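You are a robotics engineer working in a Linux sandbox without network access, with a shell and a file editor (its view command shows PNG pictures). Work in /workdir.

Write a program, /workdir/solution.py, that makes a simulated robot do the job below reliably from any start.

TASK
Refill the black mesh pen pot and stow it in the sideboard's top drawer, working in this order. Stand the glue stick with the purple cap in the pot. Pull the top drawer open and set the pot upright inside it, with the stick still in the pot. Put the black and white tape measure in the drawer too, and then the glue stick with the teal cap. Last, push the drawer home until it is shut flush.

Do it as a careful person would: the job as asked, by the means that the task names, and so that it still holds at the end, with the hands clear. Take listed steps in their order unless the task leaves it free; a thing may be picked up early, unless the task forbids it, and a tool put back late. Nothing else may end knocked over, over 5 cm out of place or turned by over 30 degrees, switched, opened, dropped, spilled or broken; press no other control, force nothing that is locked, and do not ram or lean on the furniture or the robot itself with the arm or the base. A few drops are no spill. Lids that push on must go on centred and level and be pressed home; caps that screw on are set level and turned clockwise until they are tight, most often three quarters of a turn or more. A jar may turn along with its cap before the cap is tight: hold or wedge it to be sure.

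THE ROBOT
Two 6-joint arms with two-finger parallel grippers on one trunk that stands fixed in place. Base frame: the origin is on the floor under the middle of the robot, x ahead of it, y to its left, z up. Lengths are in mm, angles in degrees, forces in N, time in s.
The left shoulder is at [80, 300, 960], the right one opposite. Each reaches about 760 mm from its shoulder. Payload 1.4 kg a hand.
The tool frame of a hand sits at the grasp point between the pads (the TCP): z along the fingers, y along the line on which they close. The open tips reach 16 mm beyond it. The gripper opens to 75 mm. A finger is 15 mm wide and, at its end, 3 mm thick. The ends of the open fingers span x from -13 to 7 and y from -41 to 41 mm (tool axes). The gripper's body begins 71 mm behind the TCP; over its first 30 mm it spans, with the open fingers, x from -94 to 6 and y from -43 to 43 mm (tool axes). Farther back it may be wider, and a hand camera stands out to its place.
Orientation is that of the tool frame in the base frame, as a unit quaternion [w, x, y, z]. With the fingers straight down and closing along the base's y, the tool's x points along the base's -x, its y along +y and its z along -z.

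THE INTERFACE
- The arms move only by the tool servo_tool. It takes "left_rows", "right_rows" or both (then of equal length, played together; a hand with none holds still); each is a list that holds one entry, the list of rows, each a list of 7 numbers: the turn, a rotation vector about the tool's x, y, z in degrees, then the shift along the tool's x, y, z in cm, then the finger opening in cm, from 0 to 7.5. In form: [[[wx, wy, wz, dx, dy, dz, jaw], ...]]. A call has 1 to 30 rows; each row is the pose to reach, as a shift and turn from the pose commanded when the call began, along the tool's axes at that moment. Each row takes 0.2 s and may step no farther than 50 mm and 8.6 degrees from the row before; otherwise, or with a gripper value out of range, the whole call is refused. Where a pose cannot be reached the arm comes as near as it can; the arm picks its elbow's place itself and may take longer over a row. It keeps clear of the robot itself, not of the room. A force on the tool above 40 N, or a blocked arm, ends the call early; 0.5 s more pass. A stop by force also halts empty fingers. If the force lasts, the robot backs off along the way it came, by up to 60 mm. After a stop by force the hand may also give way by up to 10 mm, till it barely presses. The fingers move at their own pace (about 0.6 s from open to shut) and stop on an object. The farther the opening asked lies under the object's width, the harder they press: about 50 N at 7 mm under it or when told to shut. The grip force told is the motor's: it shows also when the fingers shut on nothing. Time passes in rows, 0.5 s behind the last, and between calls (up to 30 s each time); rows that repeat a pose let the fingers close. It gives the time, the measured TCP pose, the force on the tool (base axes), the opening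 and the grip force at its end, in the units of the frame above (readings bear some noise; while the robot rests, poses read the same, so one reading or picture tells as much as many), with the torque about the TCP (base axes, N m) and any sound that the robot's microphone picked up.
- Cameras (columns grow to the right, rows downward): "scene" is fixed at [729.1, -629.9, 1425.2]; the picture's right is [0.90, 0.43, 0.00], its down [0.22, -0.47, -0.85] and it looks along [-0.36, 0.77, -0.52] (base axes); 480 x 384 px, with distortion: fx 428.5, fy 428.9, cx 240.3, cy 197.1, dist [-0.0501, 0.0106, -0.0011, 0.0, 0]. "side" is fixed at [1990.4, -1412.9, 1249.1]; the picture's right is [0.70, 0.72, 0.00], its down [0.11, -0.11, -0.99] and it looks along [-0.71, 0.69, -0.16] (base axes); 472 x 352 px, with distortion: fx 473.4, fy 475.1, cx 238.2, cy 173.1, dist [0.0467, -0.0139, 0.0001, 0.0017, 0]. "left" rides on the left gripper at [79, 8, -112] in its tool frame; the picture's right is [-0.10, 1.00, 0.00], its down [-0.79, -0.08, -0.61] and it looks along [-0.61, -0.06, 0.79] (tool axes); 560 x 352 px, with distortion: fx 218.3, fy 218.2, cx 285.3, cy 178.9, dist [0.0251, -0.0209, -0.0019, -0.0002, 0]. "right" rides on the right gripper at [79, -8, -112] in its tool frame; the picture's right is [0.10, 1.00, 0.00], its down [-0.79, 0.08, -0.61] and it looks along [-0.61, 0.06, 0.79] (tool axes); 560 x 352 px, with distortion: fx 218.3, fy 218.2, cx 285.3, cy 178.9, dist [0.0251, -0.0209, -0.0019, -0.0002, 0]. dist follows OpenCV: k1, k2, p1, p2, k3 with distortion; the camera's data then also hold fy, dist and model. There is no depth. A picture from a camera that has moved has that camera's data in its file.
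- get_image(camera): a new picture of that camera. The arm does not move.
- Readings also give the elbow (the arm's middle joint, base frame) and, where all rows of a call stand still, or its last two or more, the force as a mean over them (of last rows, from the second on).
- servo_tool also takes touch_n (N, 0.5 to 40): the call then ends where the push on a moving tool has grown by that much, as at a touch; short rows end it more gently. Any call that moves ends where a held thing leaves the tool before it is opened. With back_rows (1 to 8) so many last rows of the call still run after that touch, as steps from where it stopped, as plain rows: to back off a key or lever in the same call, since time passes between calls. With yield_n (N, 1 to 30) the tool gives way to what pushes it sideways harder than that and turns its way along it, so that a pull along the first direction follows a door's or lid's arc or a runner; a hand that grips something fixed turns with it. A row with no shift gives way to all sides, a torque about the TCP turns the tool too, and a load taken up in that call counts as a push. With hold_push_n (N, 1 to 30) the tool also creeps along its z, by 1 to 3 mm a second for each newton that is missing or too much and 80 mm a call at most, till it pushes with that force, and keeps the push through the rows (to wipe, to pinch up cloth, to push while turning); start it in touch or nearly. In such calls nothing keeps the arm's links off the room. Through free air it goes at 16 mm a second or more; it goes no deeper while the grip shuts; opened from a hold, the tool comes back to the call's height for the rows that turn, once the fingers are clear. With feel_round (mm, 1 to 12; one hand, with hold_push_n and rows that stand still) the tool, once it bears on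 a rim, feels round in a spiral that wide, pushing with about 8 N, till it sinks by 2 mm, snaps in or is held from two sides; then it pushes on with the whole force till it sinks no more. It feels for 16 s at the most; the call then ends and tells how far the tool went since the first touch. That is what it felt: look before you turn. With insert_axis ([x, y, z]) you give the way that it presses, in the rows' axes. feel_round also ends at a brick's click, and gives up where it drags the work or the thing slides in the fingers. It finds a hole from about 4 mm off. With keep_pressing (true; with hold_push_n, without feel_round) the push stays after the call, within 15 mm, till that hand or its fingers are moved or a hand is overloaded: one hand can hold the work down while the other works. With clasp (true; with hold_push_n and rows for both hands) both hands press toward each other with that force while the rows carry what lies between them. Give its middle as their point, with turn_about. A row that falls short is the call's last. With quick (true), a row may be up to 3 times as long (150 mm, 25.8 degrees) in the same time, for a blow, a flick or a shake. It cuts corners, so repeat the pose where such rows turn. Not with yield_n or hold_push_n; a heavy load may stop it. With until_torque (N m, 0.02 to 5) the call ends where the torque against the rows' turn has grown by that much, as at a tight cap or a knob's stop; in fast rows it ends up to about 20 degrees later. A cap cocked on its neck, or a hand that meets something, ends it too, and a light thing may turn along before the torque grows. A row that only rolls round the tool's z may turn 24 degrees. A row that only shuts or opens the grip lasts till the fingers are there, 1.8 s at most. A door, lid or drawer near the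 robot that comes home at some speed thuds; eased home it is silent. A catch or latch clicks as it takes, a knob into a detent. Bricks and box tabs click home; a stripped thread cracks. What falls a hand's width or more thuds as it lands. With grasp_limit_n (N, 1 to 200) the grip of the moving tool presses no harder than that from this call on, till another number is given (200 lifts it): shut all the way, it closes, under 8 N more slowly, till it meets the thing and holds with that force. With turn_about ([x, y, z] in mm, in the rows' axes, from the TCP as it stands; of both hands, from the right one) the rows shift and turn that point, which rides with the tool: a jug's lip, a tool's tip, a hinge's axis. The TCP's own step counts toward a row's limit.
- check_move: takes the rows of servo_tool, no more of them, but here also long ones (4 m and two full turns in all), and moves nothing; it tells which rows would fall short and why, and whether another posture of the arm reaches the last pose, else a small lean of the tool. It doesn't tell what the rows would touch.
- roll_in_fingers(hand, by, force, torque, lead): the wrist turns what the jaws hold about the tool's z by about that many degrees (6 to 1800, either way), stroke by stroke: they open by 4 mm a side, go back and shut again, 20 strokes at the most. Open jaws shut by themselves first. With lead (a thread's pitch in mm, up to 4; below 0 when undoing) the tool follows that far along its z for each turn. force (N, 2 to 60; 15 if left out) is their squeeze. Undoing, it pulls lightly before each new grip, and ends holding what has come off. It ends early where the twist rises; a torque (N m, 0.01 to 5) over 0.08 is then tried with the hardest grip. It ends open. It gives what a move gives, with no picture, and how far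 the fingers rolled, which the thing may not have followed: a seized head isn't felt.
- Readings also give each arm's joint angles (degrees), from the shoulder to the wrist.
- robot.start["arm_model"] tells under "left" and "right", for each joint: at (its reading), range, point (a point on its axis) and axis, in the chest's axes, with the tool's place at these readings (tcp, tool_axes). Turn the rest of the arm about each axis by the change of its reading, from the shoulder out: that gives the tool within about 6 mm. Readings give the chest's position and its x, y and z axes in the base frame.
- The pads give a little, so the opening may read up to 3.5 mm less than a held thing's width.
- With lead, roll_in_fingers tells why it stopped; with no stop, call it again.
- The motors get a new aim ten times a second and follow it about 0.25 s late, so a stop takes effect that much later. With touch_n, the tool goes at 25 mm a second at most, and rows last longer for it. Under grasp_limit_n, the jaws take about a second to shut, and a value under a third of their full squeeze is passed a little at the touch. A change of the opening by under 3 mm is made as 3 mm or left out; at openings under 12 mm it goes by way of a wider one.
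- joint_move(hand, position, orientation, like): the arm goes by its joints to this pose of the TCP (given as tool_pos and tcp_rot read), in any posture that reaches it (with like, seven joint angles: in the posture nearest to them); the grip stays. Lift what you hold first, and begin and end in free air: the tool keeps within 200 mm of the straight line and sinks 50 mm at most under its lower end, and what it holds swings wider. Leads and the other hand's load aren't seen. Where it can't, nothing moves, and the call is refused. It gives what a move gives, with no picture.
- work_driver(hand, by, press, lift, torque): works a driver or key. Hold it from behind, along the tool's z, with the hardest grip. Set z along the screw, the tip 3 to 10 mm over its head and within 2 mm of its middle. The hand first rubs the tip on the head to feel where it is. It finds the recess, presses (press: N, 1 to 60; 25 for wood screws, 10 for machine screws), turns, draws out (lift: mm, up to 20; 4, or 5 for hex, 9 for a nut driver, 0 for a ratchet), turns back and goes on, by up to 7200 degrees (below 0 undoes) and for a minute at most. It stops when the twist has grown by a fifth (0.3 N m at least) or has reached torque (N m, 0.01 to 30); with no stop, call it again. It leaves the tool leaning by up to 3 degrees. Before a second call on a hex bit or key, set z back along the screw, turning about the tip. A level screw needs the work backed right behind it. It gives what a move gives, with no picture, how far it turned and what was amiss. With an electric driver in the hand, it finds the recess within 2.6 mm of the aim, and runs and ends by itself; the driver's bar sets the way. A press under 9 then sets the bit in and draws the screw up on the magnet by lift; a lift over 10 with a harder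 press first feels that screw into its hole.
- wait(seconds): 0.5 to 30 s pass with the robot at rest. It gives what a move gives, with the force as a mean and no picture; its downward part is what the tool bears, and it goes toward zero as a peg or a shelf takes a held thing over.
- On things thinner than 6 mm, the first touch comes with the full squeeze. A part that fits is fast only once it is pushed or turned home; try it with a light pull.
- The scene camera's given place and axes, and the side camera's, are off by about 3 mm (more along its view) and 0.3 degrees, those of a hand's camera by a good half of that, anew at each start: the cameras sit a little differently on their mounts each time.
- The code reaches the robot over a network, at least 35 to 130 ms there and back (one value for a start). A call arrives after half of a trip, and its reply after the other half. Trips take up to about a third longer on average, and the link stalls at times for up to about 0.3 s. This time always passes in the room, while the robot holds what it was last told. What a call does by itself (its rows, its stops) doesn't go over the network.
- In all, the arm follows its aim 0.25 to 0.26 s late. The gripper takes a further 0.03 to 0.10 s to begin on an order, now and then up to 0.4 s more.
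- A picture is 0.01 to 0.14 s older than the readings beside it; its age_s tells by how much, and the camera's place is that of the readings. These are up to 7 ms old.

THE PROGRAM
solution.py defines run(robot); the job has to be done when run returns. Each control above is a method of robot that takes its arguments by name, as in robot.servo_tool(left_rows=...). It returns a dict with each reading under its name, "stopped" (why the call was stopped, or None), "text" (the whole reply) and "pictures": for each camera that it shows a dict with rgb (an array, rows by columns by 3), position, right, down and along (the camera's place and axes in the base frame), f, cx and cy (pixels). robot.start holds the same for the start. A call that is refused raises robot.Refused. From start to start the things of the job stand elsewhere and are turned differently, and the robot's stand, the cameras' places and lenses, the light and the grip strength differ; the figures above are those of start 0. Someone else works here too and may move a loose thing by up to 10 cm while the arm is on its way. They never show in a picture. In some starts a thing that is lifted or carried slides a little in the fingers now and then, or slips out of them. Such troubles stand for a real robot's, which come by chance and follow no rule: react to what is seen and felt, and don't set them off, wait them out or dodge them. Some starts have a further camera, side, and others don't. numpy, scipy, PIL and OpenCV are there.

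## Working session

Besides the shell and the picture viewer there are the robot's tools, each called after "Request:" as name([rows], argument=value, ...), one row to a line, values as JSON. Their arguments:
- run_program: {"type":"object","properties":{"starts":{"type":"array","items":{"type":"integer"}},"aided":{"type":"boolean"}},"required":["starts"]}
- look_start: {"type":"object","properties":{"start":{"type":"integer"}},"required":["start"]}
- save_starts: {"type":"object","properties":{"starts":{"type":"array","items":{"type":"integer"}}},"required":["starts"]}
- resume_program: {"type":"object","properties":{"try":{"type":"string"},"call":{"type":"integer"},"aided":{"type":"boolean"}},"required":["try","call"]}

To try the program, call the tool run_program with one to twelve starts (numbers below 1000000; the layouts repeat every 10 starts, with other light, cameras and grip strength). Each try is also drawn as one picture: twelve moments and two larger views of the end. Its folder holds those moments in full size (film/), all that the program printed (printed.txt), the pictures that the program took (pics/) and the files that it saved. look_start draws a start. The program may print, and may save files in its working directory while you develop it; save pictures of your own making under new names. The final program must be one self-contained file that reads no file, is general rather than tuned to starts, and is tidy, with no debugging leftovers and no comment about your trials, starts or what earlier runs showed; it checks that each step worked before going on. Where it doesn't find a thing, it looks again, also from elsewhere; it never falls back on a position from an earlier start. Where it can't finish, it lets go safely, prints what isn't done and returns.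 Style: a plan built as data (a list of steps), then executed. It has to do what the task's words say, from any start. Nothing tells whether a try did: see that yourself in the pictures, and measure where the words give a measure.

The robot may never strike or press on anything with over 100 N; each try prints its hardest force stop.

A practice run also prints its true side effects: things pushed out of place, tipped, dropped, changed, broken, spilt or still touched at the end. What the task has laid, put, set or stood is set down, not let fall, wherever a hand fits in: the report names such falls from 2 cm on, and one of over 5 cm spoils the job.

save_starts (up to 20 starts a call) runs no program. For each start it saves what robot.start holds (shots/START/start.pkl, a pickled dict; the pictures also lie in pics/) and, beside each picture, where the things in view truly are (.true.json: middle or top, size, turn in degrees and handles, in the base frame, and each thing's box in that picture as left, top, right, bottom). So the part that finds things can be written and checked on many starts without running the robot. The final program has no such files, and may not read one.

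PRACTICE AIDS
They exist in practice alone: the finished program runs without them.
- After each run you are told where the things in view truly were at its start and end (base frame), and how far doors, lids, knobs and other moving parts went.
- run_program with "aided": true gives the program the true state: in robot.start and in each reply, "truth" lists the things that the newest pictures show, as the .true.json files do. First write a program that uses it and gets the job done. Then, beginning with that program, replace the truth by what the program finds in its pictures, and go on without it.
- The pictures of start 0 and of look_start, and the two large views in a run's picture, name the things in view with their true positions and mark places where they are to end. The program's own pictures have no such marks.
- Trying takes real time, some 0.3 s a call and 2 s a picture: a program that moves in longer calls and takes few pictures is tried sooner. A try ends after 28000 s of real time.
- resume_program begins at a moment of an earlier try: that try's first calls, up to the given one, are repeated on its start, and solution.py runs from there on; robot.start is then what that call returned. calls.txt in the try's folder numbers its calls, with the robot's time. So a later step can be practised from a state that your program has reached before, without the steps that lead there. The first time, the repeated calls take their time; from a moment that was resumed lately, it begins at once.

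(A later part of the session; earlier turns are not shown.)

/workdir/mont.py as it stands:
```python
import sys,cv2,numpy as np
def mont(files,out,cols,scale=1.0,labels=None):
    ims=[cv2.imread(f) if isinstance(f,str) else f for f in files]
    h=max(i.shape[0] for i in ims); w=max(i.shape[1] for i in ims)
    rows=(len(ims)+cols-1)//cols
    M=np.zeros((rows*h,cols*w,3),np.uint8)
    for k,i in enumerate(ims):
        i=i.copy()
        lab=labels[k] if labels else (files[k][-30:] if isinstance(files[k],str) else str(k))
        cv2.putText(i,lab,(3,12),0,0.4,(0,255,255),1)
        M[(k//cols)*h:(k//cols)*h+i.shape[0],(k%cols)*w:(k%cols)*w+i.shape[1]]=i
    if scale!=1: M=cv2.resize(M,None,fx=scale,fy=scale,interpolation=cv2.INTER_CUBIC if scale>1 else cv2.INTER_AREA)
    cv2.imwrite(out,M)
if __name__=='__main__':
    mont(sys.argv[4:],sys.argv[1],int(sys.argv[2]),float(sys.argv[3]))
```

View /workdir/runs/002_start0/film.png

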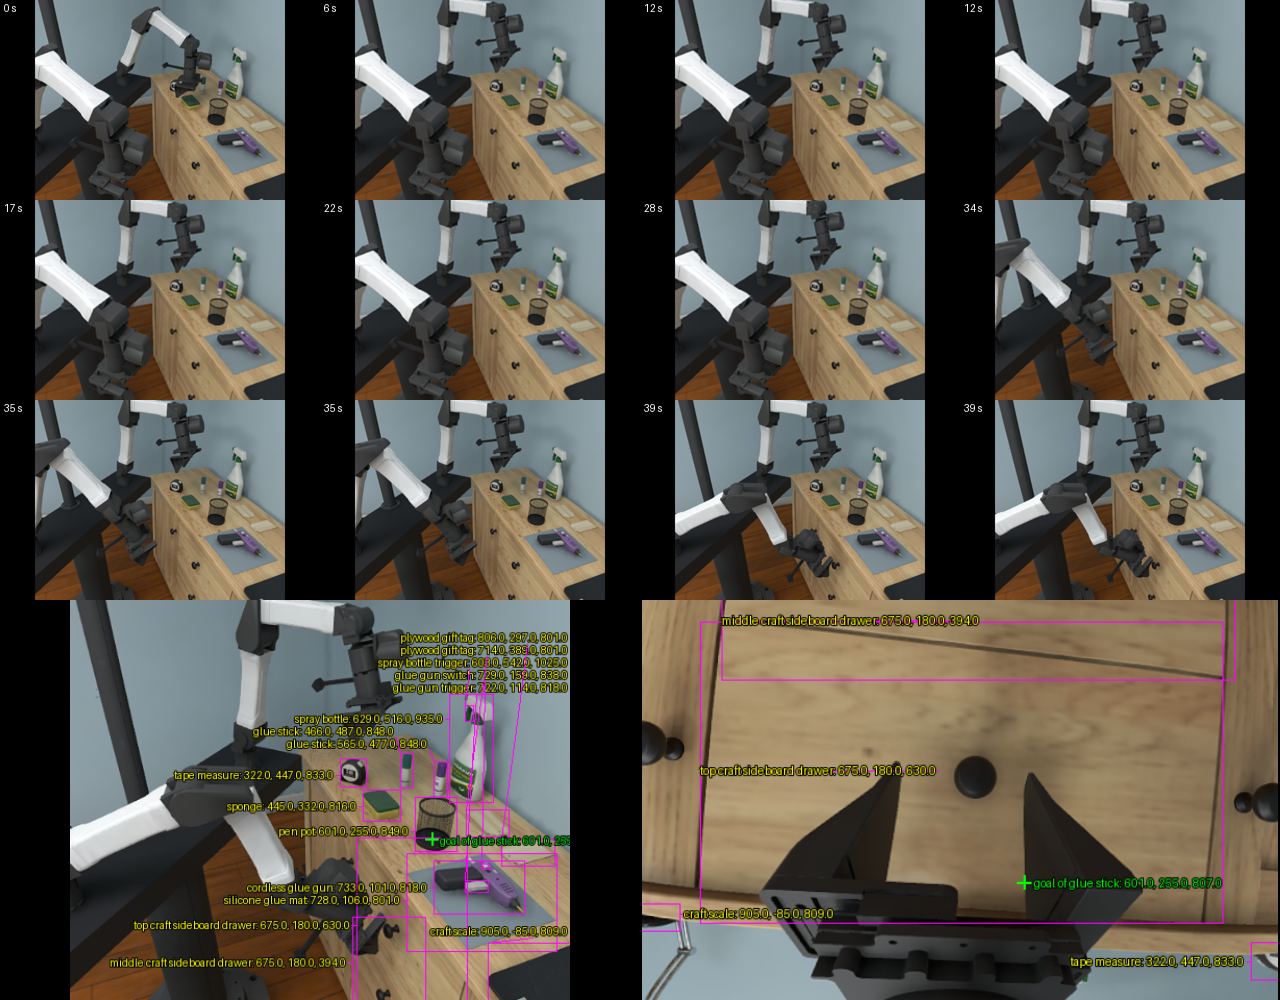

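```bash
cd /workdir; python3 mont.py view/a.png 2 1.5 runs/002_start0/pics/{004_left,006_left,009_left,040_right,043_right,045_right}.png
```

```text
(no output)
```

View /workdir/view/a.png

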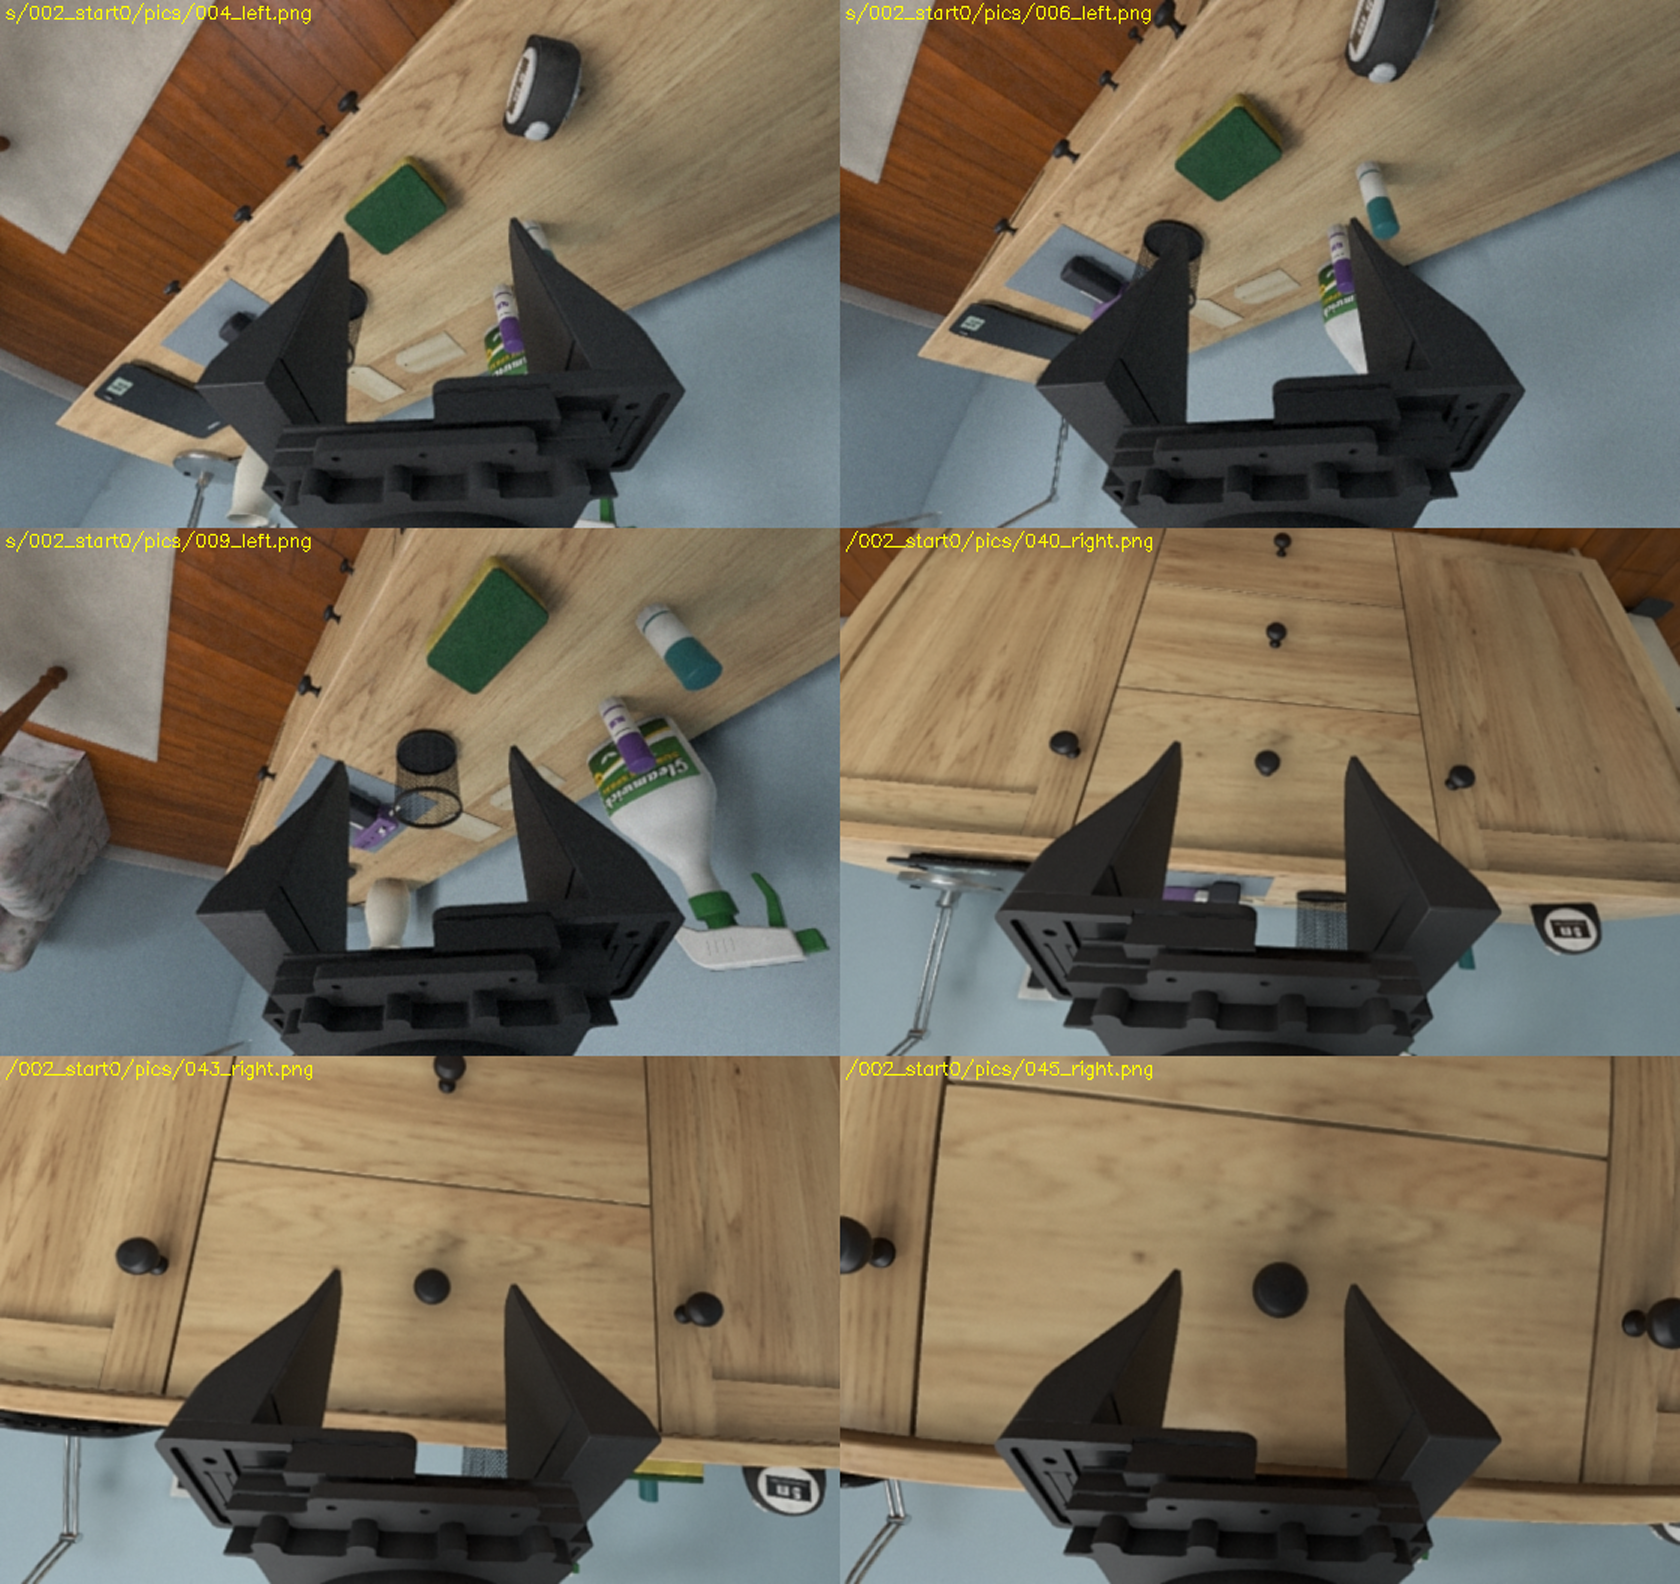

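```bash
cd /workdir; cat > dev/util.py <<'E'
import pickle,json,glob,os,sys,numpy as np,cv2
sys.path.insert(0,'/workdir')
from mont import mont
from scipy.spatial.transform import Rotation as Rot
def load_start(s):
    d=f'/workdir/shots/{s}'
    st=pickle.load(open(d+'/start.pkl','rb')); T={}
    for f in glob.glob(d+'/pics/*.true.json'):
        for t in json.load(open(f))['things']: T[(t['name'],tuple(t['centre']))]=t
    return st,list(T.values())
def KD(p):
    return np.array([[p['f'],0,p['cx']],[0,p['fy'],p['cy']],[0,0,1.]]),np.array(p['dist'],float)
def camR(p):
    R=np.array([p['right'],p['down'],p['along']]).T; u,_,v=np.linalg.svd(R); return u@v
def proj(p,X,R=None,t=None):
    R=camR(p) if R is None else R; t=np.array(p['position']) if t is None else t
    c=(np.asarray(X,float)-t)@R; z=np.maximum(c[...,2],1e-3); x=c[...,0]/z; y=c[...,1]/z
    k1,k2,p1,p2,k3=p['dist']; r=np.minimum(x*x+y*y,2.6); g=1+k1*r+k2*r*r+k3*r**3
    return np.stack([p['f']*(x*g+2*p1*x*y+p2*(r+2*x*x))+p['cx'],p['fy']*(y*g+p1*(r+2*y*y)+2*p2*x*y)+p['cy']],-1)
def ray(p,uv,R=None):
    K,D=KD(p); R=camR(p) if R is None else R
    n=cv2.undistortPoints(np.asarray(uv,float).reshape(-1,1,2),K,D).reshape(-1,2)
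    d=np.c_[n,np.ones(len(n))]@R.T; return d/np.linalg.norm(d,axis=1)[:,None]
U=np.array([1,-1,0])/2**.5; V=np.array([1,1,0])/2**.5; Z=np.array([0,0,1.])
def origin(T):
    t=[t for t in T if t['name']=='top craft sideboard drawer'][0]; h=np.array(t['handles'][0]); 
    # snap to the 50 mm grid of the stand
    u=round(h@U/50)*50; v=round((h@V-448)/50)*50+448.0
    return u*U+v*V
def warp(p,X,**k):
    uv=proj(p,X,**k).astype(np.float32); return cv2.remap(p['rgb'][...,::-1],uv[...,0],uv[...,1],cv2.INTER_CUBIC)
def loadpic(f):
    p=json.load(open(f[:-4]+'.json')); p['rgb']=cv2.imread(f)[...,::-1].copy(); return p
E
cat > dev/ortho.py <<'E'
from util import *
ims=[]
for s in (1,5,6,14,17,10):
    st,T=load_start(s); o=origin(T); p=st['pictures']['scene']
    u,v=np.meshgrid(np.arange(-900,900,2.),np.arange(600,-100,-2.))
    im=warp(p,o+u[...,None]*U+v[...,None]*V+800*Z)
    for k in range(-800,900,200): cv2.line(im,((k+900)//2,340),((k+900)//2,350),(0,255,255),1); cv2.putText(im,str(k),((k+900)//2,338),0,.35,(0,255,255))
    for k in range(0,600,100): cv2.line(im,(0,(600-k)//2),(10,(600-k)//2),(0,255,255),1); cv2.putText(im,str(k),(12,(600-k)//2),0,.35,(0,255,255))
    ims.append(im)
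mont(ims,'/workdir/view/a.png',2)
E
cd dev; python3 ortho.py
```

```text
(no output)
```

View /workdir/view/a.png

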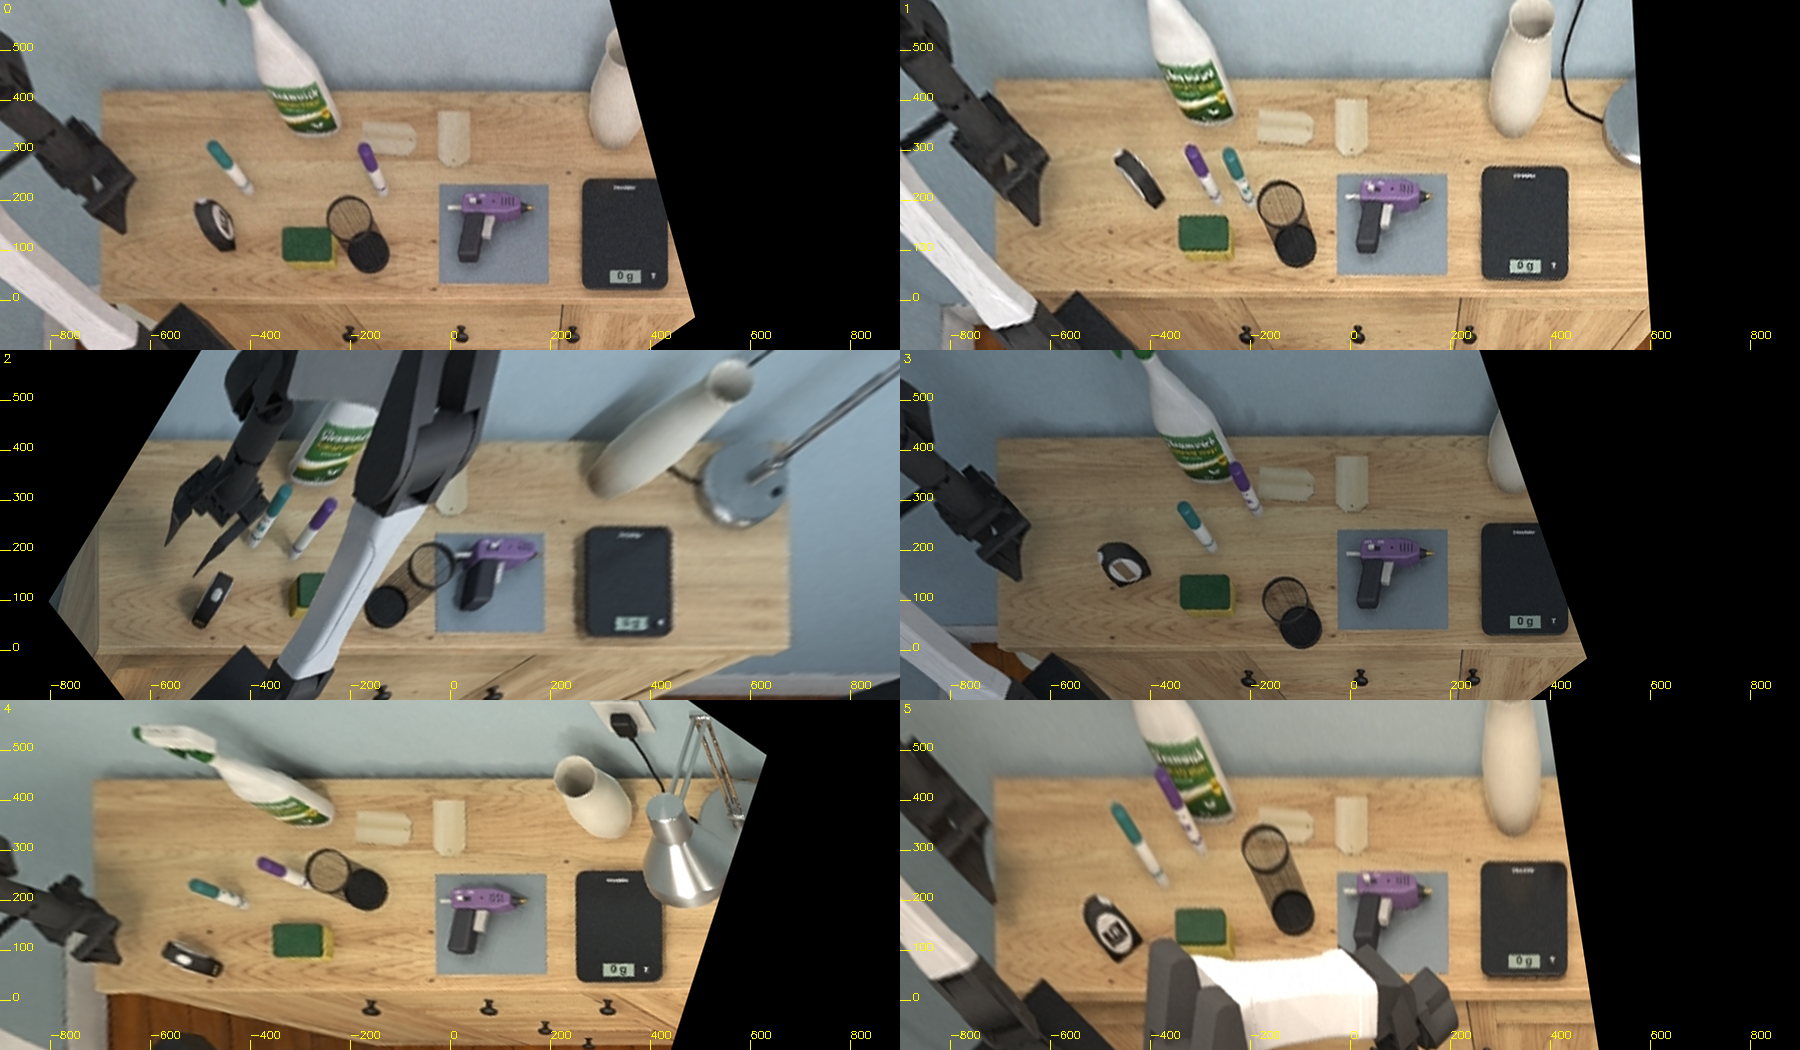

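```bash
cd /workdir/dev; cat > knobs1.py <<'E'
from util import *
from scipy.optimize import least_squares
st,T=load_start(0); o=origin(T); print(o)
R='/workdir/runs/002_start0/pics/'
# approximate knob head pixel positions
obs={'040_right':{'top':((1267-840)/1.5,(762-528)/1.5),'mid':((1276-840)/1.5,(633-528)/1.5),'low':((1282-840)/1.5,(543-528)/1.5),'R':((1064-840)/1.5,(743-528)/1.5),'L':((1461-840)/1.5,(776-528)/1.5)},
 '043_right':{'top':(431/1.5,(1286-1056)/1.5),'mid':(449/1.5,(1067-1056)/1.5),'R':(136/1.5,(1255-1056)/1.5),'L':(706/1.5,(1309-1056)/1.5)},
 '045_right':{'top':((1280-840)/1.5,(1289-1056)/1.5)}}
P={'top':o+660*Z,'mid':o+424*Z,'low':o+188*Z,'R':o+225*U+660*Z,'L':o-225*U+660*Z}
for k,ob in obs.items():
    p=loadpic(R+k+'.png')
    for n,uv in ob.items():
        d=ray(p,[uv])[0]; t=(o-p['position'])@V/(d@V); X=p['position']+t*d-o
        print(k,n,np.round([X@U,X[2]],1),np.round(proj(p,P[n]),1),np.round(uv,1))
p=loadpic(R+'009_left.png'); im=cv2.resize(p['rgb'][...,::-1],None,fx=2,fy=2,interpolation=cv2.INTER_CUBIC)
for t in T:
    if 'foot_top_z' in t:
        for z in t['foot_top_z']:
            uv=proj(p,[*t['centre'][:2],z])*2+.5; cv2.circle(im,tuple(uv.astype(int)),3,(0,0,255),-1)
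cv2.imwrite('/workdir/view/a.png',im)
E
python3 knobs1.py
```

```text
[564.27121139  69.29646456   0.        ]
040_right top [ -4.4 678.4] [282.9 147.4] [284.7 156. ]
040_right mid [ -6.2 459.3] [288.7  58.3] [290.7  70. ]
040_right low [ -7.3 250.5] [292.8  -5.2] [294.7  10. ]
040_right R [247.  675.5] [163.7 137.2] [149.3 143.3]
040_right L [-258.3  676.6] [396.2 156.5] [414.  165.3]
043_right top [ -4.4 673.4] [284.9 143.5] [287.3 153.3]
043_right mid [ -6.1 452.8] [296.5 -10.3] [299.3   7.3]
043_right R [249.3 669.7] [111.5 127.2] [ 90.7 132.7]
043_right L [-263.7  672.8] [444.2 157.5] [470.7 168.7]
045_right top [ -5.  670.2] [288.8 143.5] [293.3 155.3]
```

View /workdir/view/a.png

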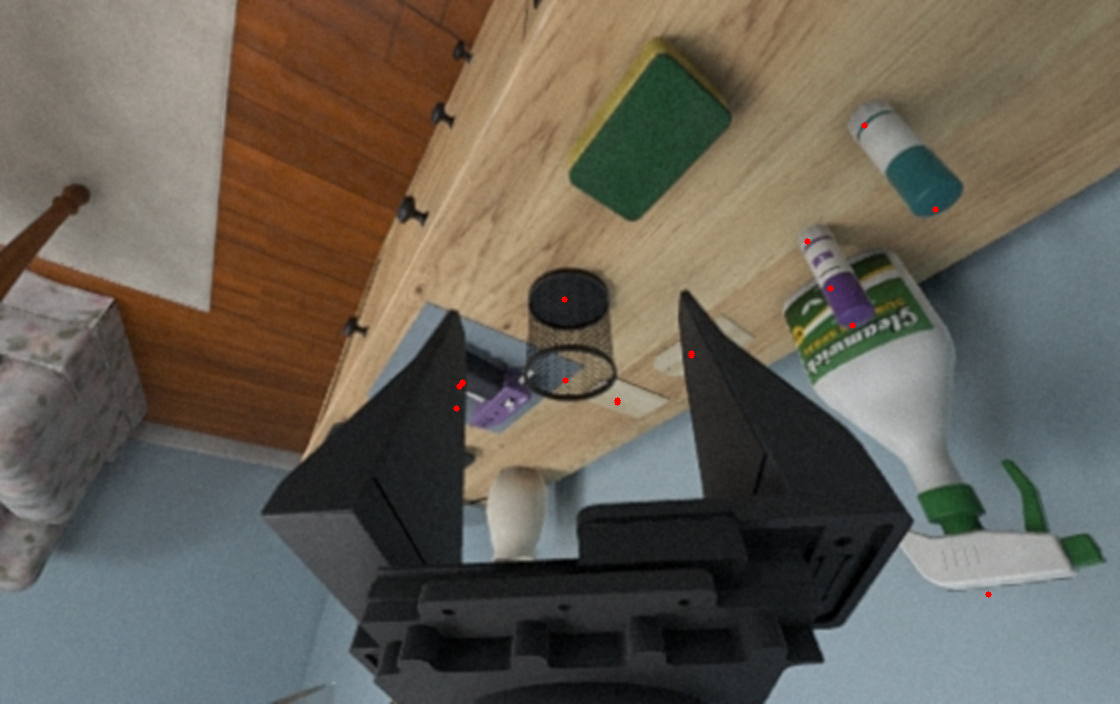

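```bash
cd /workdir; cat > dev/base.py <<'E'
import numpy as np, cv2, time, pickle, os
from scipy.spatial.transform import Rotation as Rot
Z=np.array([0,0,1.])
def rot(axis, deg):
    return Rot.from_rotvec(np.radians(deg)*np.asarray(axis,float)/np.linalg.norm(axis)).as_matrix()
def tool_R(az, lean, roll=0.):
    down=np.array([[-1.,0,0],[0,1,0],[0,0,-1]])
    return rot([0,0,1],az)@rot([0,1,0],-lean)@down@rot([0,0,1],roll)
def qR(q):
    return Rot.from_quat([q[1],q[2],q[3],q[0]]).as_matrix()
def rv(R): return np.degrees(Rot.from_matrix(R).as_rotvec())
def ik(side,p,R):
    sg=1 if side=='left' else -1
    W=p-R@[43.9,0,166.3]-[60,300*sg,960]
    az=np.arctan2(W[1],W[0]); er=np.array([np.cos(az),np.sin(az),0]); et=np.array([-er[1],er[0],0])
    z=R[:,2]; lat=np.arcsin(np.clip(z@et,-1,1)); pitch=np.arctan2(z@er,z[2])%(2*np.pi)
    a=-np.cos(pitch)*er+np.sin(pitch)*Z
    roll=np.arctan2(np.cross(-a,R[:,0])@z,-a@R[:,0])
    r=W@er-20-74*np.sin(pitch); h=W[2]-74*np.cos(pitch); d=np.hypot(r,h)
    if d>514 or d<80: return None,-abs(d-514)
    q2=np.arctan2(r,h)-np.arccos((264**2+d*d-252.3**2)/(2*264*d))
    q3=np.pi-np.arccos((264**2+252.3**2-d*d)/(2*264*252.3))+np.radians(13.75)
    q=np.degrees([-sg*az,q2,q3,pitch-q2-q3,np.pi/2+sg*lat,-sg*roll])
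    lo=np.array([-148,-88,2,-88,2,-118]); hi=np.array([173,118,175,88,178,118])
    return q,min((q-lo).min(),(hi-q).min(),q[2]-30)
class Arm:
    def __init__(s,robot,side):
        s.r=robot; s.side=side; s.read(robot.start); s.cp,s.cR=s.p.copy(),s.R.copy(); s.jaw=s.width
    def read(s,o):
        k=s.side+'_'
        s.o=o; s.p=np.array(o[k+'tool_pos']); s.R=qR(o[k+'tcp_rot']); s.width=o[k+'grip_width']; s.F=np.array(o[k+'ft_force']); s.q=o[k+'joint angles']
    def az(s,p): return np.degrees(np.arctan2(p[1]-(300 if s.side=='left' else -300),p[0]-60))
    def move(s,p=None,R=None,jaw=None,v=30.,w=7.,hold=1,tag='',**kw):
        p=s.cp if p is None else np.array(p,float); R=s.cR if R is None else R
        if jaw is not None: s.jaw=jaw
        d=s.cR.T@(p-s.cp); r=rv(s.cR.T@R)
        n=int(max(1,np.ceil(np.linalg.norm(d)/v),np.ceil(np.linalg.norm(r)/w)))
        if n+hold>30:
            s.move(s.cp+(p-s.cp)/2,s.cR@Rot.from_rotvec(np.radians(r/2)).as_matrix(),v=v,w=w,hold=0,tag=tag+'(half)',**kw)
            return s.move(p,R,v=v,w=w,hold=hold,tag=tag,**kw)
        m=ik(s.side,p,R)[1]
        rows=[[*map(float,r*k/n),*map(float,d*k/n/10),s.jaw/10] for k in list(range(1,n+1))+[n]*hold]
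        o=s.r.servo_tool(**{s.side+'_rows':[rows]},**kw)
        s.read(o); s.cp,s.cR=p,R
        print(f"{tag} {s.side} t={o['clock']} m={m:.0f} cmd={np.round(p,1)} err={np.round(s.p-p,1)} rerr={np.round(rv(s.R@R.T),1)} F={s.F} w={s.width} gf={o[s.side+'_grasp_force']} q={s.q} stop={o['stopped']}",{k:o[k] for k in o if not k.startswith(('left','right','chest','text','truth','pictures','clock','stopped'))})
        if o['stopped'] or np.linalg.norm(s.p-p)>15: s.cp,s.cR=s.p.copy(),s.R.copy()
        return o
    def goto(s,p,R=None,tag='',tol=2,**kw):
        R=s.cR if R is None else R
        s.move(p,R,tag=tag,**kw)
        for k in range(2):
            if np.linalg.norm(s.p-p)<tol: break
            s.move(s.cp+p-s.p,tag=tag+'+')
N=[0]; ARMS={}
def snap(robot,cam,tag=''):
    o=dict(robot.get_image(camera=cam)); N[0]+=1
    o['arms']={k:dict(p=a.p,R=a.R,q=a.q,width=a.width) for k,a in ARMS.items()}
    pickle.dump(o,open(f'snap_{N[0]:03d}_{cam}_{tag}.pkl','wb'))
    return o
def truth(o,name):
    return [t for t in o['truth'] if t['name']==name]
E
cat > dev/e2.py <<'E'
def run(robot):
    L,Rr=Arm(robot,'left'),Arm(robot,'right'); ARMS.update(left=L,right=Rr)
    print(ik('left',L.p,L.R),L.q,ik('right',Rr.p,Rr.R),Rr.q)
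    L.move(L.p+[0,0,110],tool_R(L.az(L.p),10),tag='up')
    # view the left gripper with the right camera
    Rr.move([330,-200,960],tool_R(30,25),tag='r')
    L.move([400,150,960],tool_R(0,0),tag='show')
    Rr.move([400,-40,950],tool_R(90,45),tag='r'); snap(robot,'right','gripper')
    Rr.move([400,20,950],tool_R(90,45),tag='r'); snap(robot,'right','gripper')
    Rr.move([400,-60,950],tool_R(90,45),tag='r');
    L.move([400,150,960],tool_R(-90,0),tag='show'); snap(robot,'right','gripper')
    L.move([400,150,960],tool_R(-90,25),tag='show'); snap(robot,'right','gripper')
    L.move([400,200,990],tool_R(0,20),tag='show')
    Rr.move([330,-200,960],tool_R(30,25),tag='r')
    knob=np.array(truth(robot.start,'top craft sideboard drawer')[0]['handles'][0]); n=np.array([.7071,.7071,0])
    Rr.move(knob-200*n+[0,0,100],tool_R(45,45),tag='look')
    Rr.goto(knob-60*n+[0,0,8],tool_R(45,60),tag='look',jaw=60); snap(robot,'right','knob')
    Rr.goto(knob+[0,0,8],tag='at',v=10); snap(robot,'right','knob'); snap(robot,'left','knob')
    Rr.move(jaw=0,hold=4,tag='shut'); snap(robot,'right','knob')
    p0=Rr.cp.copy()
    for d in (10,20,50,100,150,200,250,290):
        Rr.move(p0-d*n,v=10,tag='pull')
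    o=snap(robot,'scene','open'); print(truth(o,'top craft sideboard drawer'))
    Rr.move(jaw=60,hold=3,tag='open')
    Rr.move(Rr.cp-30*n+[0,0,30],tag='back')
    Rr.move(Rr.cp+[0,0,170],tool_R(45,30),tag='back'); snap(robot,'right','open')
    Rr.move(knob-250*n+[0,0,220],tool_R(45,0),tag='back'); snap(robot,'right','open')
    Rr.move([300,-350,950],tool_R(0,10),tag='park')
    L.move([400,100,950],tool_R(-30,0),tag='look',jaw=75); snap(robot,'left','open'); snap(robot,'scene','open')
    L.move([420,40,850],tool_R(-45,0),tag='look',jaw=75); snap(robot,'left','open')
    L.move([420,40,750],tool_R(-45,0),tag='look',jaw=0); snap(robot,'left','open')
    L.move([420,40,600],tag='touch',v=10,touch_n=5); snap(robot,'left','open')
    L.move([420,40,500],tag='touch',v=10,touch_n=5); snap(robot,'left','open'); snap(robot,'side','open')
E
cat dev/base.py dev/e2.py > solution.py
```

```text
(no output)
```

Request:
run_program(starts=[1], aided=true)

```text
start 1: the program ran to its end; ended at 70 s after 53 calls; force stops 0; side effects: none; picture: runs/003_start1/film.png
truly, at the start (base frame, mm): glue stick middle [596.0, 360.0, 848.0], turned 125.0 degrees; pen pot middle [489.0, 289.0, 849.0], turned -114.0 degrees; top craft sideboard drawer middle [639.0, 215.0, 630.0], slid to 0.0 (shut 0.0, open 308.0); tape measure middle [313.0, 517.0, 833.0], turned 53.0 degrees; glue stick middle [408.0, 554.0, 848.0], turned -158.0 degrees; sponge middle [410.0, 368.0, 816.0]; spray bottle trigger middle [568.0, 577.0, 1025.0], turned to -0.0 degrees (shut 0.0, open 20.0); spray bottle middle [594.0, 552.0, 935.0], turned -45.0 degrees
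truly, at the end (base frame, mm): glue stick middle [596.0, 360.0, 848.0], turned 125.0 degrees; pen pot middle [489.0, 289.0, 849.0], turned -114.0 degrees; top craft sideboard drawer middle [481.0, 57.0, 630.0], slid to 223.4 (shut 0.0, open 308.0); top craft sideboard drawer inside top [522.0, 98.0, 576.0], turned -45.0 degrees; tape measure middle [313.0, 517.0, 833.0], turned 53.0 degrees; glue stick middle [408.0, 554.0, 848.0], turned -158.0 degrees; thread spool middle [563.0, 95.0, 597.0], turned -46.0 degrees; thread spool middle [600.0, 56.0, 597.0], turned -48.0 degrees; thread spool middle [596.0, 128.0, 597.0], turned -42.0 degrees; thread spool middle [640.0, 16.0, 597.0], turned -45.0 degrees; thread spool middle [635.0, 94.0, 597.0], turned -43.0 degrees; thread spool middle [674.0, 53.0, 597.0], turned -45.0 degrees; silicone glue mat middle [693.0, 141.0, 801.0], turned -135.0 degrees; ruler middle [612.0, 188.0, 577.0], turned -47.0 degrees; glue gun trigger middle [687.0, 149.0, 818.0], slid to -0.0 (shut 0.0, open 10.0); cordless glue gun middle [697.0, 136.0, 818.0], turned -45.0 degrees
truly, parts that move: top craft sideboard drawer slides from 0 (shut) to 308 (open) mm: 0 at the start, 0 to 223.4 on the way, 223.4 at the end; spray bottle trigger turns from 0 (shut) to 20 (open) degrees: -0 at the start, -0 to -0 on the way, -0 at the end; hot glue stick slides from 0 (shut) to 29 (open) mm: 0 at the start, 0 to 0 on the way, 0 at the end; glue gun trigger slides from 0 (shut) to 10 (open) mm: -0 at the start, -0 to -0 on the way, -0 at the end; glue gun switch slides from 0 (shut) to 10 (open) mm: 0 at the start, 0 to 0 on the way, 0 at the end; middle craft sideboard drawer slides from 0 (shut) to 308 (open) mm: 0 at the start, 0 to 0 on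 the way, 0 at the end
0, -4.7] stop=None {}
pull right t=50.4 m=-16 cmd=[322.1 -99.  663.1] err=[45.8 42.5  1.2] rerr=[-0.2  0.1 -0.1] F=[ 9.1  7.8 -5.8] w=34.1 gf=59.7 q=[35.5, 66.0, 0.0, 140.3, -86.5, 82.0, -4.7] stop=None {}
[{'name': 'top craft sideboard drawer', 'centre': [481.0, 57.0, 630.0], 'handles': [[371.0, -53.0, 660.0]], 'moves': 'slides', 'axis': [-0.71, -0.71, 0.0], 'now': 223.4, 'shut_open': [0.0, 308.0]}]
open right t=52.6 m=2 cmd=[367.9 -56.5 664.3] err=[0.9 1.  0.2] rerr=[ 0.2 -0.4  0. ] F=[0.6 1.7 0. ] w=60.1 gf=0.0 q=[35.5, 66.1, 0.0, 140.1, -86.6, 82.0, -4.7] stop=None {}
back right t=53.7 m=-2 cmd=[346.7 -77.7 694.3] err=[ -2.    1.4 -17.3] rerr=[-1.5  2.   0.4] F=[ 0.8  0.2 -5.2] w=60.1 gf=0.1 q=[34.7, 61.9, 0.0, 147.9, -87.3, 81.1, -5.3] stop=None {}
back right t=55.7 m=48 cmd=[344.7 -76.3 847. ] err=[-0.4 -0.4 -1.8] rerr=[0.1 0.  0.1] F=[ 0.7 -0.3 -2.9] w=60.1 gf=0.1 q=[37.1, 11.4, 0.0, 127.0, 11.7, 86.0, -6.9] stop=None {}
back right t=57.7 m=25 cmd=[352.2 -71.8 880. ] err=[-0.2 -1.2  5.4] rerr=[ 0.9 -0.9 -0.1] F=[-4.1 -2.9 -0.8] w=60.1 gf=0.1 q=[38.5, 32.7, 0.0, 83.8, 62.4, 89.8, -6.4] stop=None {}
park right t=60.7 m=28 cmd=[ 300. -350.  950.] err=[ 1.4 -1.4 -0.7] rerr=[ 0.2 -0.4 -0.1] F=[0.5 1.5 1.2] w=60.1 gf=0.0 q=[-11.5, -5.2, 0.0, 115.7, 59.3, 87.8, -11.2] stop=None {}
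look left t=62.7 m=6 cmd=[400. 100. 950.] err=[-0.5  2.7  2.7] rerr=[-0.  -0.6  0.3] F=[-3.4  2.1 -0.2] w=75.0 gf=0.0 q=[30.2, 38.3, 0.0, 59.5, 81.7, 90.3, 0.5] stop=None {}
look left t=64.7 m=17 cmd=[420.  40. 850.] err=[-1.   1.3  4.3] rerr=[ 0.1 -0.1  0.6] F=[-5.6  3.6 -0.2] w=75.0 gf=0.1 q=[36.6, 54.3, 0.0, 54.0, 71.7, 90.1, -7.8] stop=None {}
look left t=66.5 m=33 cmd=[420.  40. 750.] err=[ 2.6 -2.1  6.5] rerr=[-0.4 -0.6  0.3] F=[ 0.3 -0.6  0.9] w=0.0 gf=45.3 q=[36.7, 61.5, 0.0, 62.9, 55.0, 90.1, -8.0] stop=None {}
touch left t=67.7 m=25 cmd=[420.  40. 600.] err=[  1.4  -1.4 152.8] rerr=[-0.1 -0.3  0.3] F=[ 1.8 -2.6 -1.7] w=0.0 gf=45.0 q=[36.7, 62.0, 0.0, 62.9, 54.9, 90.1, -8.0] stop=stopped in row 1 (left hand): the force on the tool changed by as much as was asked; the commanded pose now lies on the row's line, as far along as the tool got {}
touch left t=69.5 m=-1 cmd=[420.  40. 500.] err=[  4.7  -3.8 245.7] rerr=[-0.5 -0.7  0.1] F=[ 0.8 -0.2 -1. ] w=0.0 gf=45.0 q=[36.7, 62.8, 0.0, 62.9, 53.2, 90.1, -8.0] stop=stopped in row 3 (left hand): the force on the tool changed by as much as was asked; the commanded pose now lies on the row's line, as far along as the tool got {}
```

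```bash
cd /workdir; cut -c1-230 runs/003_start1/printed.txt | head -32; cat > dev/snaps.py <<'E'
from util import *
def snaps(run,pat='*'):
    for f in sorted(glob.glob(f'/workdir/runs/{run}*/snap_{pat}.pkl')):
        o=pickle.load(open(f,'rb')); yield f,o,list(o['pictures'].values())[0]
if __name__=='__main__':
    S=list(snaps(sys.argv[1],sys.argv[4] if len(sys.argv)>4 else '*'))
    if len(sys.argv)>5: S=[S[int(i)] for i in sys.argv[5].split(',')]
    mont([p['rgb'][...,::-1].copy() for f,o,p in S],'/workdir/view/a.png',int(sys.argv[2]),float(sys.argv[3]),labels=[f.split('/')[-2][3:]+f.split('snap')[-1][:-4] for f,o,p in S])
E
cd dev; python3 snaps.py 003 3 1
```

```text
(array([-62.05531079,  24.51915947,  97.01250801,  58.58236171,
        90.45850376, -61.94026302]), np.float64(29.417638288010387)) [-62.0, 24.6, 0.0, 96.9, 58.6, 90.5, -61.9] (array([-0.26042216, 26.70595634, 93.42233379, 59.87379327, 89.54164094,
       -0.26043049]), np.float64(28.126206728663178)) [-0.3, 26.8, 0.0, 93.3, 59.9, 89.5, -0.2]
up left t=2.8 m=16 cmd=[188.  626.8 993.2] err=[ 1.1 -1.3 -6.4] rerr=[-1.   0.2 -0.6] F=[ 0.6  0.  -1.9] w=75.0 gf=0.1 q=[-68.5, 18.8, 0.0, 80.2, 72.0, 89.6, -0.4] stop=None {}
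r right t=4.8 m=42 cmd=[ 330. -200.  960.] err=[ 0.5 -1.4 -0.5] rerr=[-0.1  0.2 -0.3] F=[4.1 0.3 1.3] w=75.0 gf=0.0 q=[18.9, -9.2, 0.0, 118.5, 46.4, 85.5, -9.7] stop=None {}
show left t=9.3 m=8 cmd=[400. 150. 960.] err=[-1.   1.2  1.6] rerr=[ 0.3 -0.5  0.2] F=[-4.   1.5 -1.7] w=75.0 gf=0.0 q=[21.4, 31.4, 0.0, 68.6, 79.7, 90.5, 21.6] stop=None {}
r right t=11.9 m=46 cmd=[400. -40. 950.] err=[ 1.8 -2.9  0.6] rerr=[-0.2 -0.3 -0.7] F=[-4.4 -1.4 -1.2] w=75.0 gf=0.0 q=[26.7, 17.9, 0.0, 96.0, 41.3, 51.5, -53.9] stop=None {}
r right t=13.3 m=50 cmd=[400.  20. 950.] err=[-1.9 -2.7  1.2] rerr=[0.1 0.3 0.1] F=[-3.5 -2.3 -0.3] w=75.0 gf=0.1 q=[34.2, 23.4, 0.0, 89.1, 38.5, 53.8, -46.1] stop=None {}
r right t=14.9 m=45 cmd=[400. -60. 950.] err=[ 3.6  1.5 -3.1] rerr=[-0.4 -0.1 -0.3] F=[ 3.6  2.3 -0.1] w=75.0 gf=0.2 q=[24.5, 17.7, 0.0, 96.8, 42.9, 50.4, -57.0] stop=None {}
show left t=18.4 m=11 cmd=[400. 150. 960.] err=[ 0.4  1.2 -3.9] rerr=[0.5 0.8 0.6] F=[ 1.9 -0.7 -0.1] w=75.0 gf=0.3 q=[29.5, 27.8, 0.0, 75.4, 77.7, 90.0, -59.9] stop=None {}
show left t=20.1 m=23 cmd=[400. 150. 960.] err=[-0.1  0.1 -2.5] rerr=[0.4 0.5 0.4] F=[ 5.  -1.9  2.9] w=75.0 gf=0.1 q=[19.5, 17.5, 0.0, 89.0, 65.2, 66.8, -68.4] stop=None {}
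show left t=23.7 m=28 cmd=[400. 200. 990.] err=[-1.5 -1.6 -2. ] rerr=[-0.2  0.4 -0.6] F=[-1.9  0.7 -2.3] w=75.0 gf=0.0 q=[17.2, 9.5, 0.0, 92.3, 59.4, 95.3, 15.8] stop=None {}
r right t=26.4 m=42 cmd=[ 330. -200.  960.] err=[2.7 2.4 0.8] rerr=[ 0.2 -0.1  0.7] F=[5.1 3.2 2. ] w=75.0 gf=0.1 q=[19.4, -9.0, 0.0, 118.1, 46.1, 85.2, -10.2] stop=None {}
look right t=29.0 m=42 cmd=[387.6 -36.4 760. ] err=[ 0.8 -2.6  1.8] rerr=[-0.1  0.3 -0.5] F=[-2.3 -1.9  2.2] w=75.0 gf=0.0 q=[36.9, 32.0, 0.0, 132.7, -29.1, 84.6, -5.4] stop=None {}
look right t=31.1 m=40 cmd=[486.6  62.6 668. ] err=[ 1.5 -2.4  4.7] rerr=[ 0.1 -0.1 -0.2] F=[-1.7 -2.9  4.2] w=60.1 gf=0.0 q=[38.8, 68.1, 0.0, 100.1, -48.1, 84.9, -3.0] stop=None {}
look+ right t=32.1 m=39 cmd=[485.   64.9 663.3] err=[ 1.2 -1.9  3.4] rerr=[-0.1  0.2 -0. ] F=[-1.7 -3.3  2.9] w=60.1 gf=0.0 q=[39.2, 69.2, 0.0, 99.2, -48.1, 84.9, -2.9] stop=None {}
at right t=34.3 m=42 cmd=[529. 105. 668.] err=[ 3.6 -0.1  7.6] rerr=[ 0.5 -0.6 -0.1] F=[-3.2 -2.8  2.7] w=60.1 gf=0.0 q=[39.5, 75.3, 0.0, 79.3, -35.3, 85.1, -2.8] stop=None {}
at+ right t=35.4 m=41 cmd=[525.4 105.1 660.4] err=[ 1.8 -1.1  4.9] rerr=[-0.   0.1  0.1] F=[-3.5 -2.4  3.3] w=60.1 gf=0.2 q=[39.8, 76.4, 0.0, 79.3, -35.5, 85.4, -2.6] stop=None {}
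at+ right t=36.4 m=41 cmd=[527.2 106.1 663.1] err=[ 1.5 -0.7  4. ] rerr=[ 0.2 -0.1  0.1] F=[-2.8 -3.5  1.6] w=60.1 gf=0.1 q=[39.8, 76.4, 0.0, 78.9, -35.4, 85.4, -2.6] stop=None {}
shut right t=38.7 m=41 cmd=[527.2 106.1 663.1] err=[0.5 0.3 3.7] rerr=[0.4 0.1 0.4] F=[-4.8 -4.8  2.9] w=34.1 gf=58.9 q=[39.9, 76.4, 0.0, 78.8, -35.3, 85.0, -2.5] stop=None {}
pull right t=39.9 m=42 cmd=[520.1  99.  663.1] err=[6.  5.6 4.4] rerr=[ 1.3 -0.9  0.3] F=[10.4  8.7 -2.4] w=34.1 gf=59.0 q=[39.8, 76.3, 0.0, 80.7, -38.4, 85.1, -2.4] stop=None {}
pull right t=41.0 m=44 cmd=[513.1  92.  663.1] err=[7.3 7.1 4.1] rerr=[ 1.8 -1.5  0.2] F=[10.7  8.9 -2.9] w=34.1 gf=59.0 q=[39.7, 75.4, 0.0, 84.0, -41.7, 85.1, -2.4] stop=None {}
pull right t=42.4 m=41 cmd=[491.8  70.7 663.1] err=[8.8 7.5 3.7] rerr=[ 1.8 -1.5  0.2] F=[11.1  8.5 -4.1] w=34.1 gf=59.4 q=[39.4, 72.2, 0.0, 93.8, -48.1, 84.8, -2.6] stop=None {}
pull right t=44.3 m=31 cmd=[456.5  35.4 663.1] err=[8.9 7.6 3.1] rerr=[ 1.5 -1.4  0.1] F=[10.6  8.3 -6.4] w=34.1 gf=59.0 q=[38.7, 68.1, 0.0, 108.4, -58.4, 84.3, -2.9] stop=None {}
pull right t=46.1 m=20 cmd=[421.1   0.  663.1] err=[8.7 6.9 1.1] rerr=[ 1.2 -1.   0.1] F=[ 8.9  6.9 -5.5] w=34.1 gf=58.6 q=[37.8, 65.8, 0.0, 121.0, -68.2, 83.6, -3.4] stop=None {}
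pull right t=47.9 m=9 cmd=[385.8 -35.3 663.1] err=[10.6  8.   1. ] rerr=[ 0.9 -1.  -0.2] F=[ 8.6  8.  -6.7] w=34.1 gf=58.9 q=[36.7, 65.4, 0.0, 132.0, -78.5, 82.8, -4.0] stop=None {}
pull right t=49.6 m=-3 cmd=[350.4 -70.7 663.1] err=[18.9 15.9  1.1] rerr=[ 0.4 -0.5 -0.2] F=[ 8.2  8.7 -1.4] w=34.1 gf=59.2 q=[35.5, 66.1, 0.0, 139.9, -86.3, 82.0, -4.7] stop=None {}
pull right t=50.4 m=-16 cmd=[322.1 -99.  663.1] err=[45.8 42.5  1.2] rerr=[-0.2  0.1 -0.1] F=[ 9.1  7.8 -5.8] w=34.1 gf=59.7 q=[35.5, 66.0, 0.0, 140.3, -86.5, 82.0, -4.7] stop=None {}
[{'name': 'top craft sideboard drawer', 'centre': [481.0, 57.0, 630.0], 'handles': [[371.0, -53.0, 660.0]], 'moves': 'slides', 'axis': [-0.71, -0.71, 0.0], 'now': 223.4, 'shut_open': [0.0, 308.0]}]
open right t=52.6 m=2 cmd=[367.9 -56.5 664.3] err=[0.9 1.  0.2] rerr=[ 0.2 -0.4  0. ] F=[0.6 1.7 0. ] w=60.1 gf=0.0 q=[35.5, 66.1, 0.0, 140.1, -86.6, 82.0, -4.7] stop=None {}
back right t=53.7 m=-2 cmd=[346.7 -77.7 694.3] err=[ -2.    1.4 -17.3] rerr=[-1.5  2.   0.4] F=[ 0.8  0.2 -5.2] w=60.1 gf=0.1 q=[34.7, 61.9, 0.0, 147.9, -87.3, 81.1, -5.3] stop=None {}
back right t=55.7 m=48 cmd=[344.7 -76.3 847. ] err=[-0.4 -0.4 -1.8] rerr=[0.1 0.  0.1] F=[ 0.7 -0.3 -2.9] w=60.1 gf=0.1 q=[37.1, 11.4, 0.0, 127.0, 11.7, 86.0, -6.9] stop=None {}
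```

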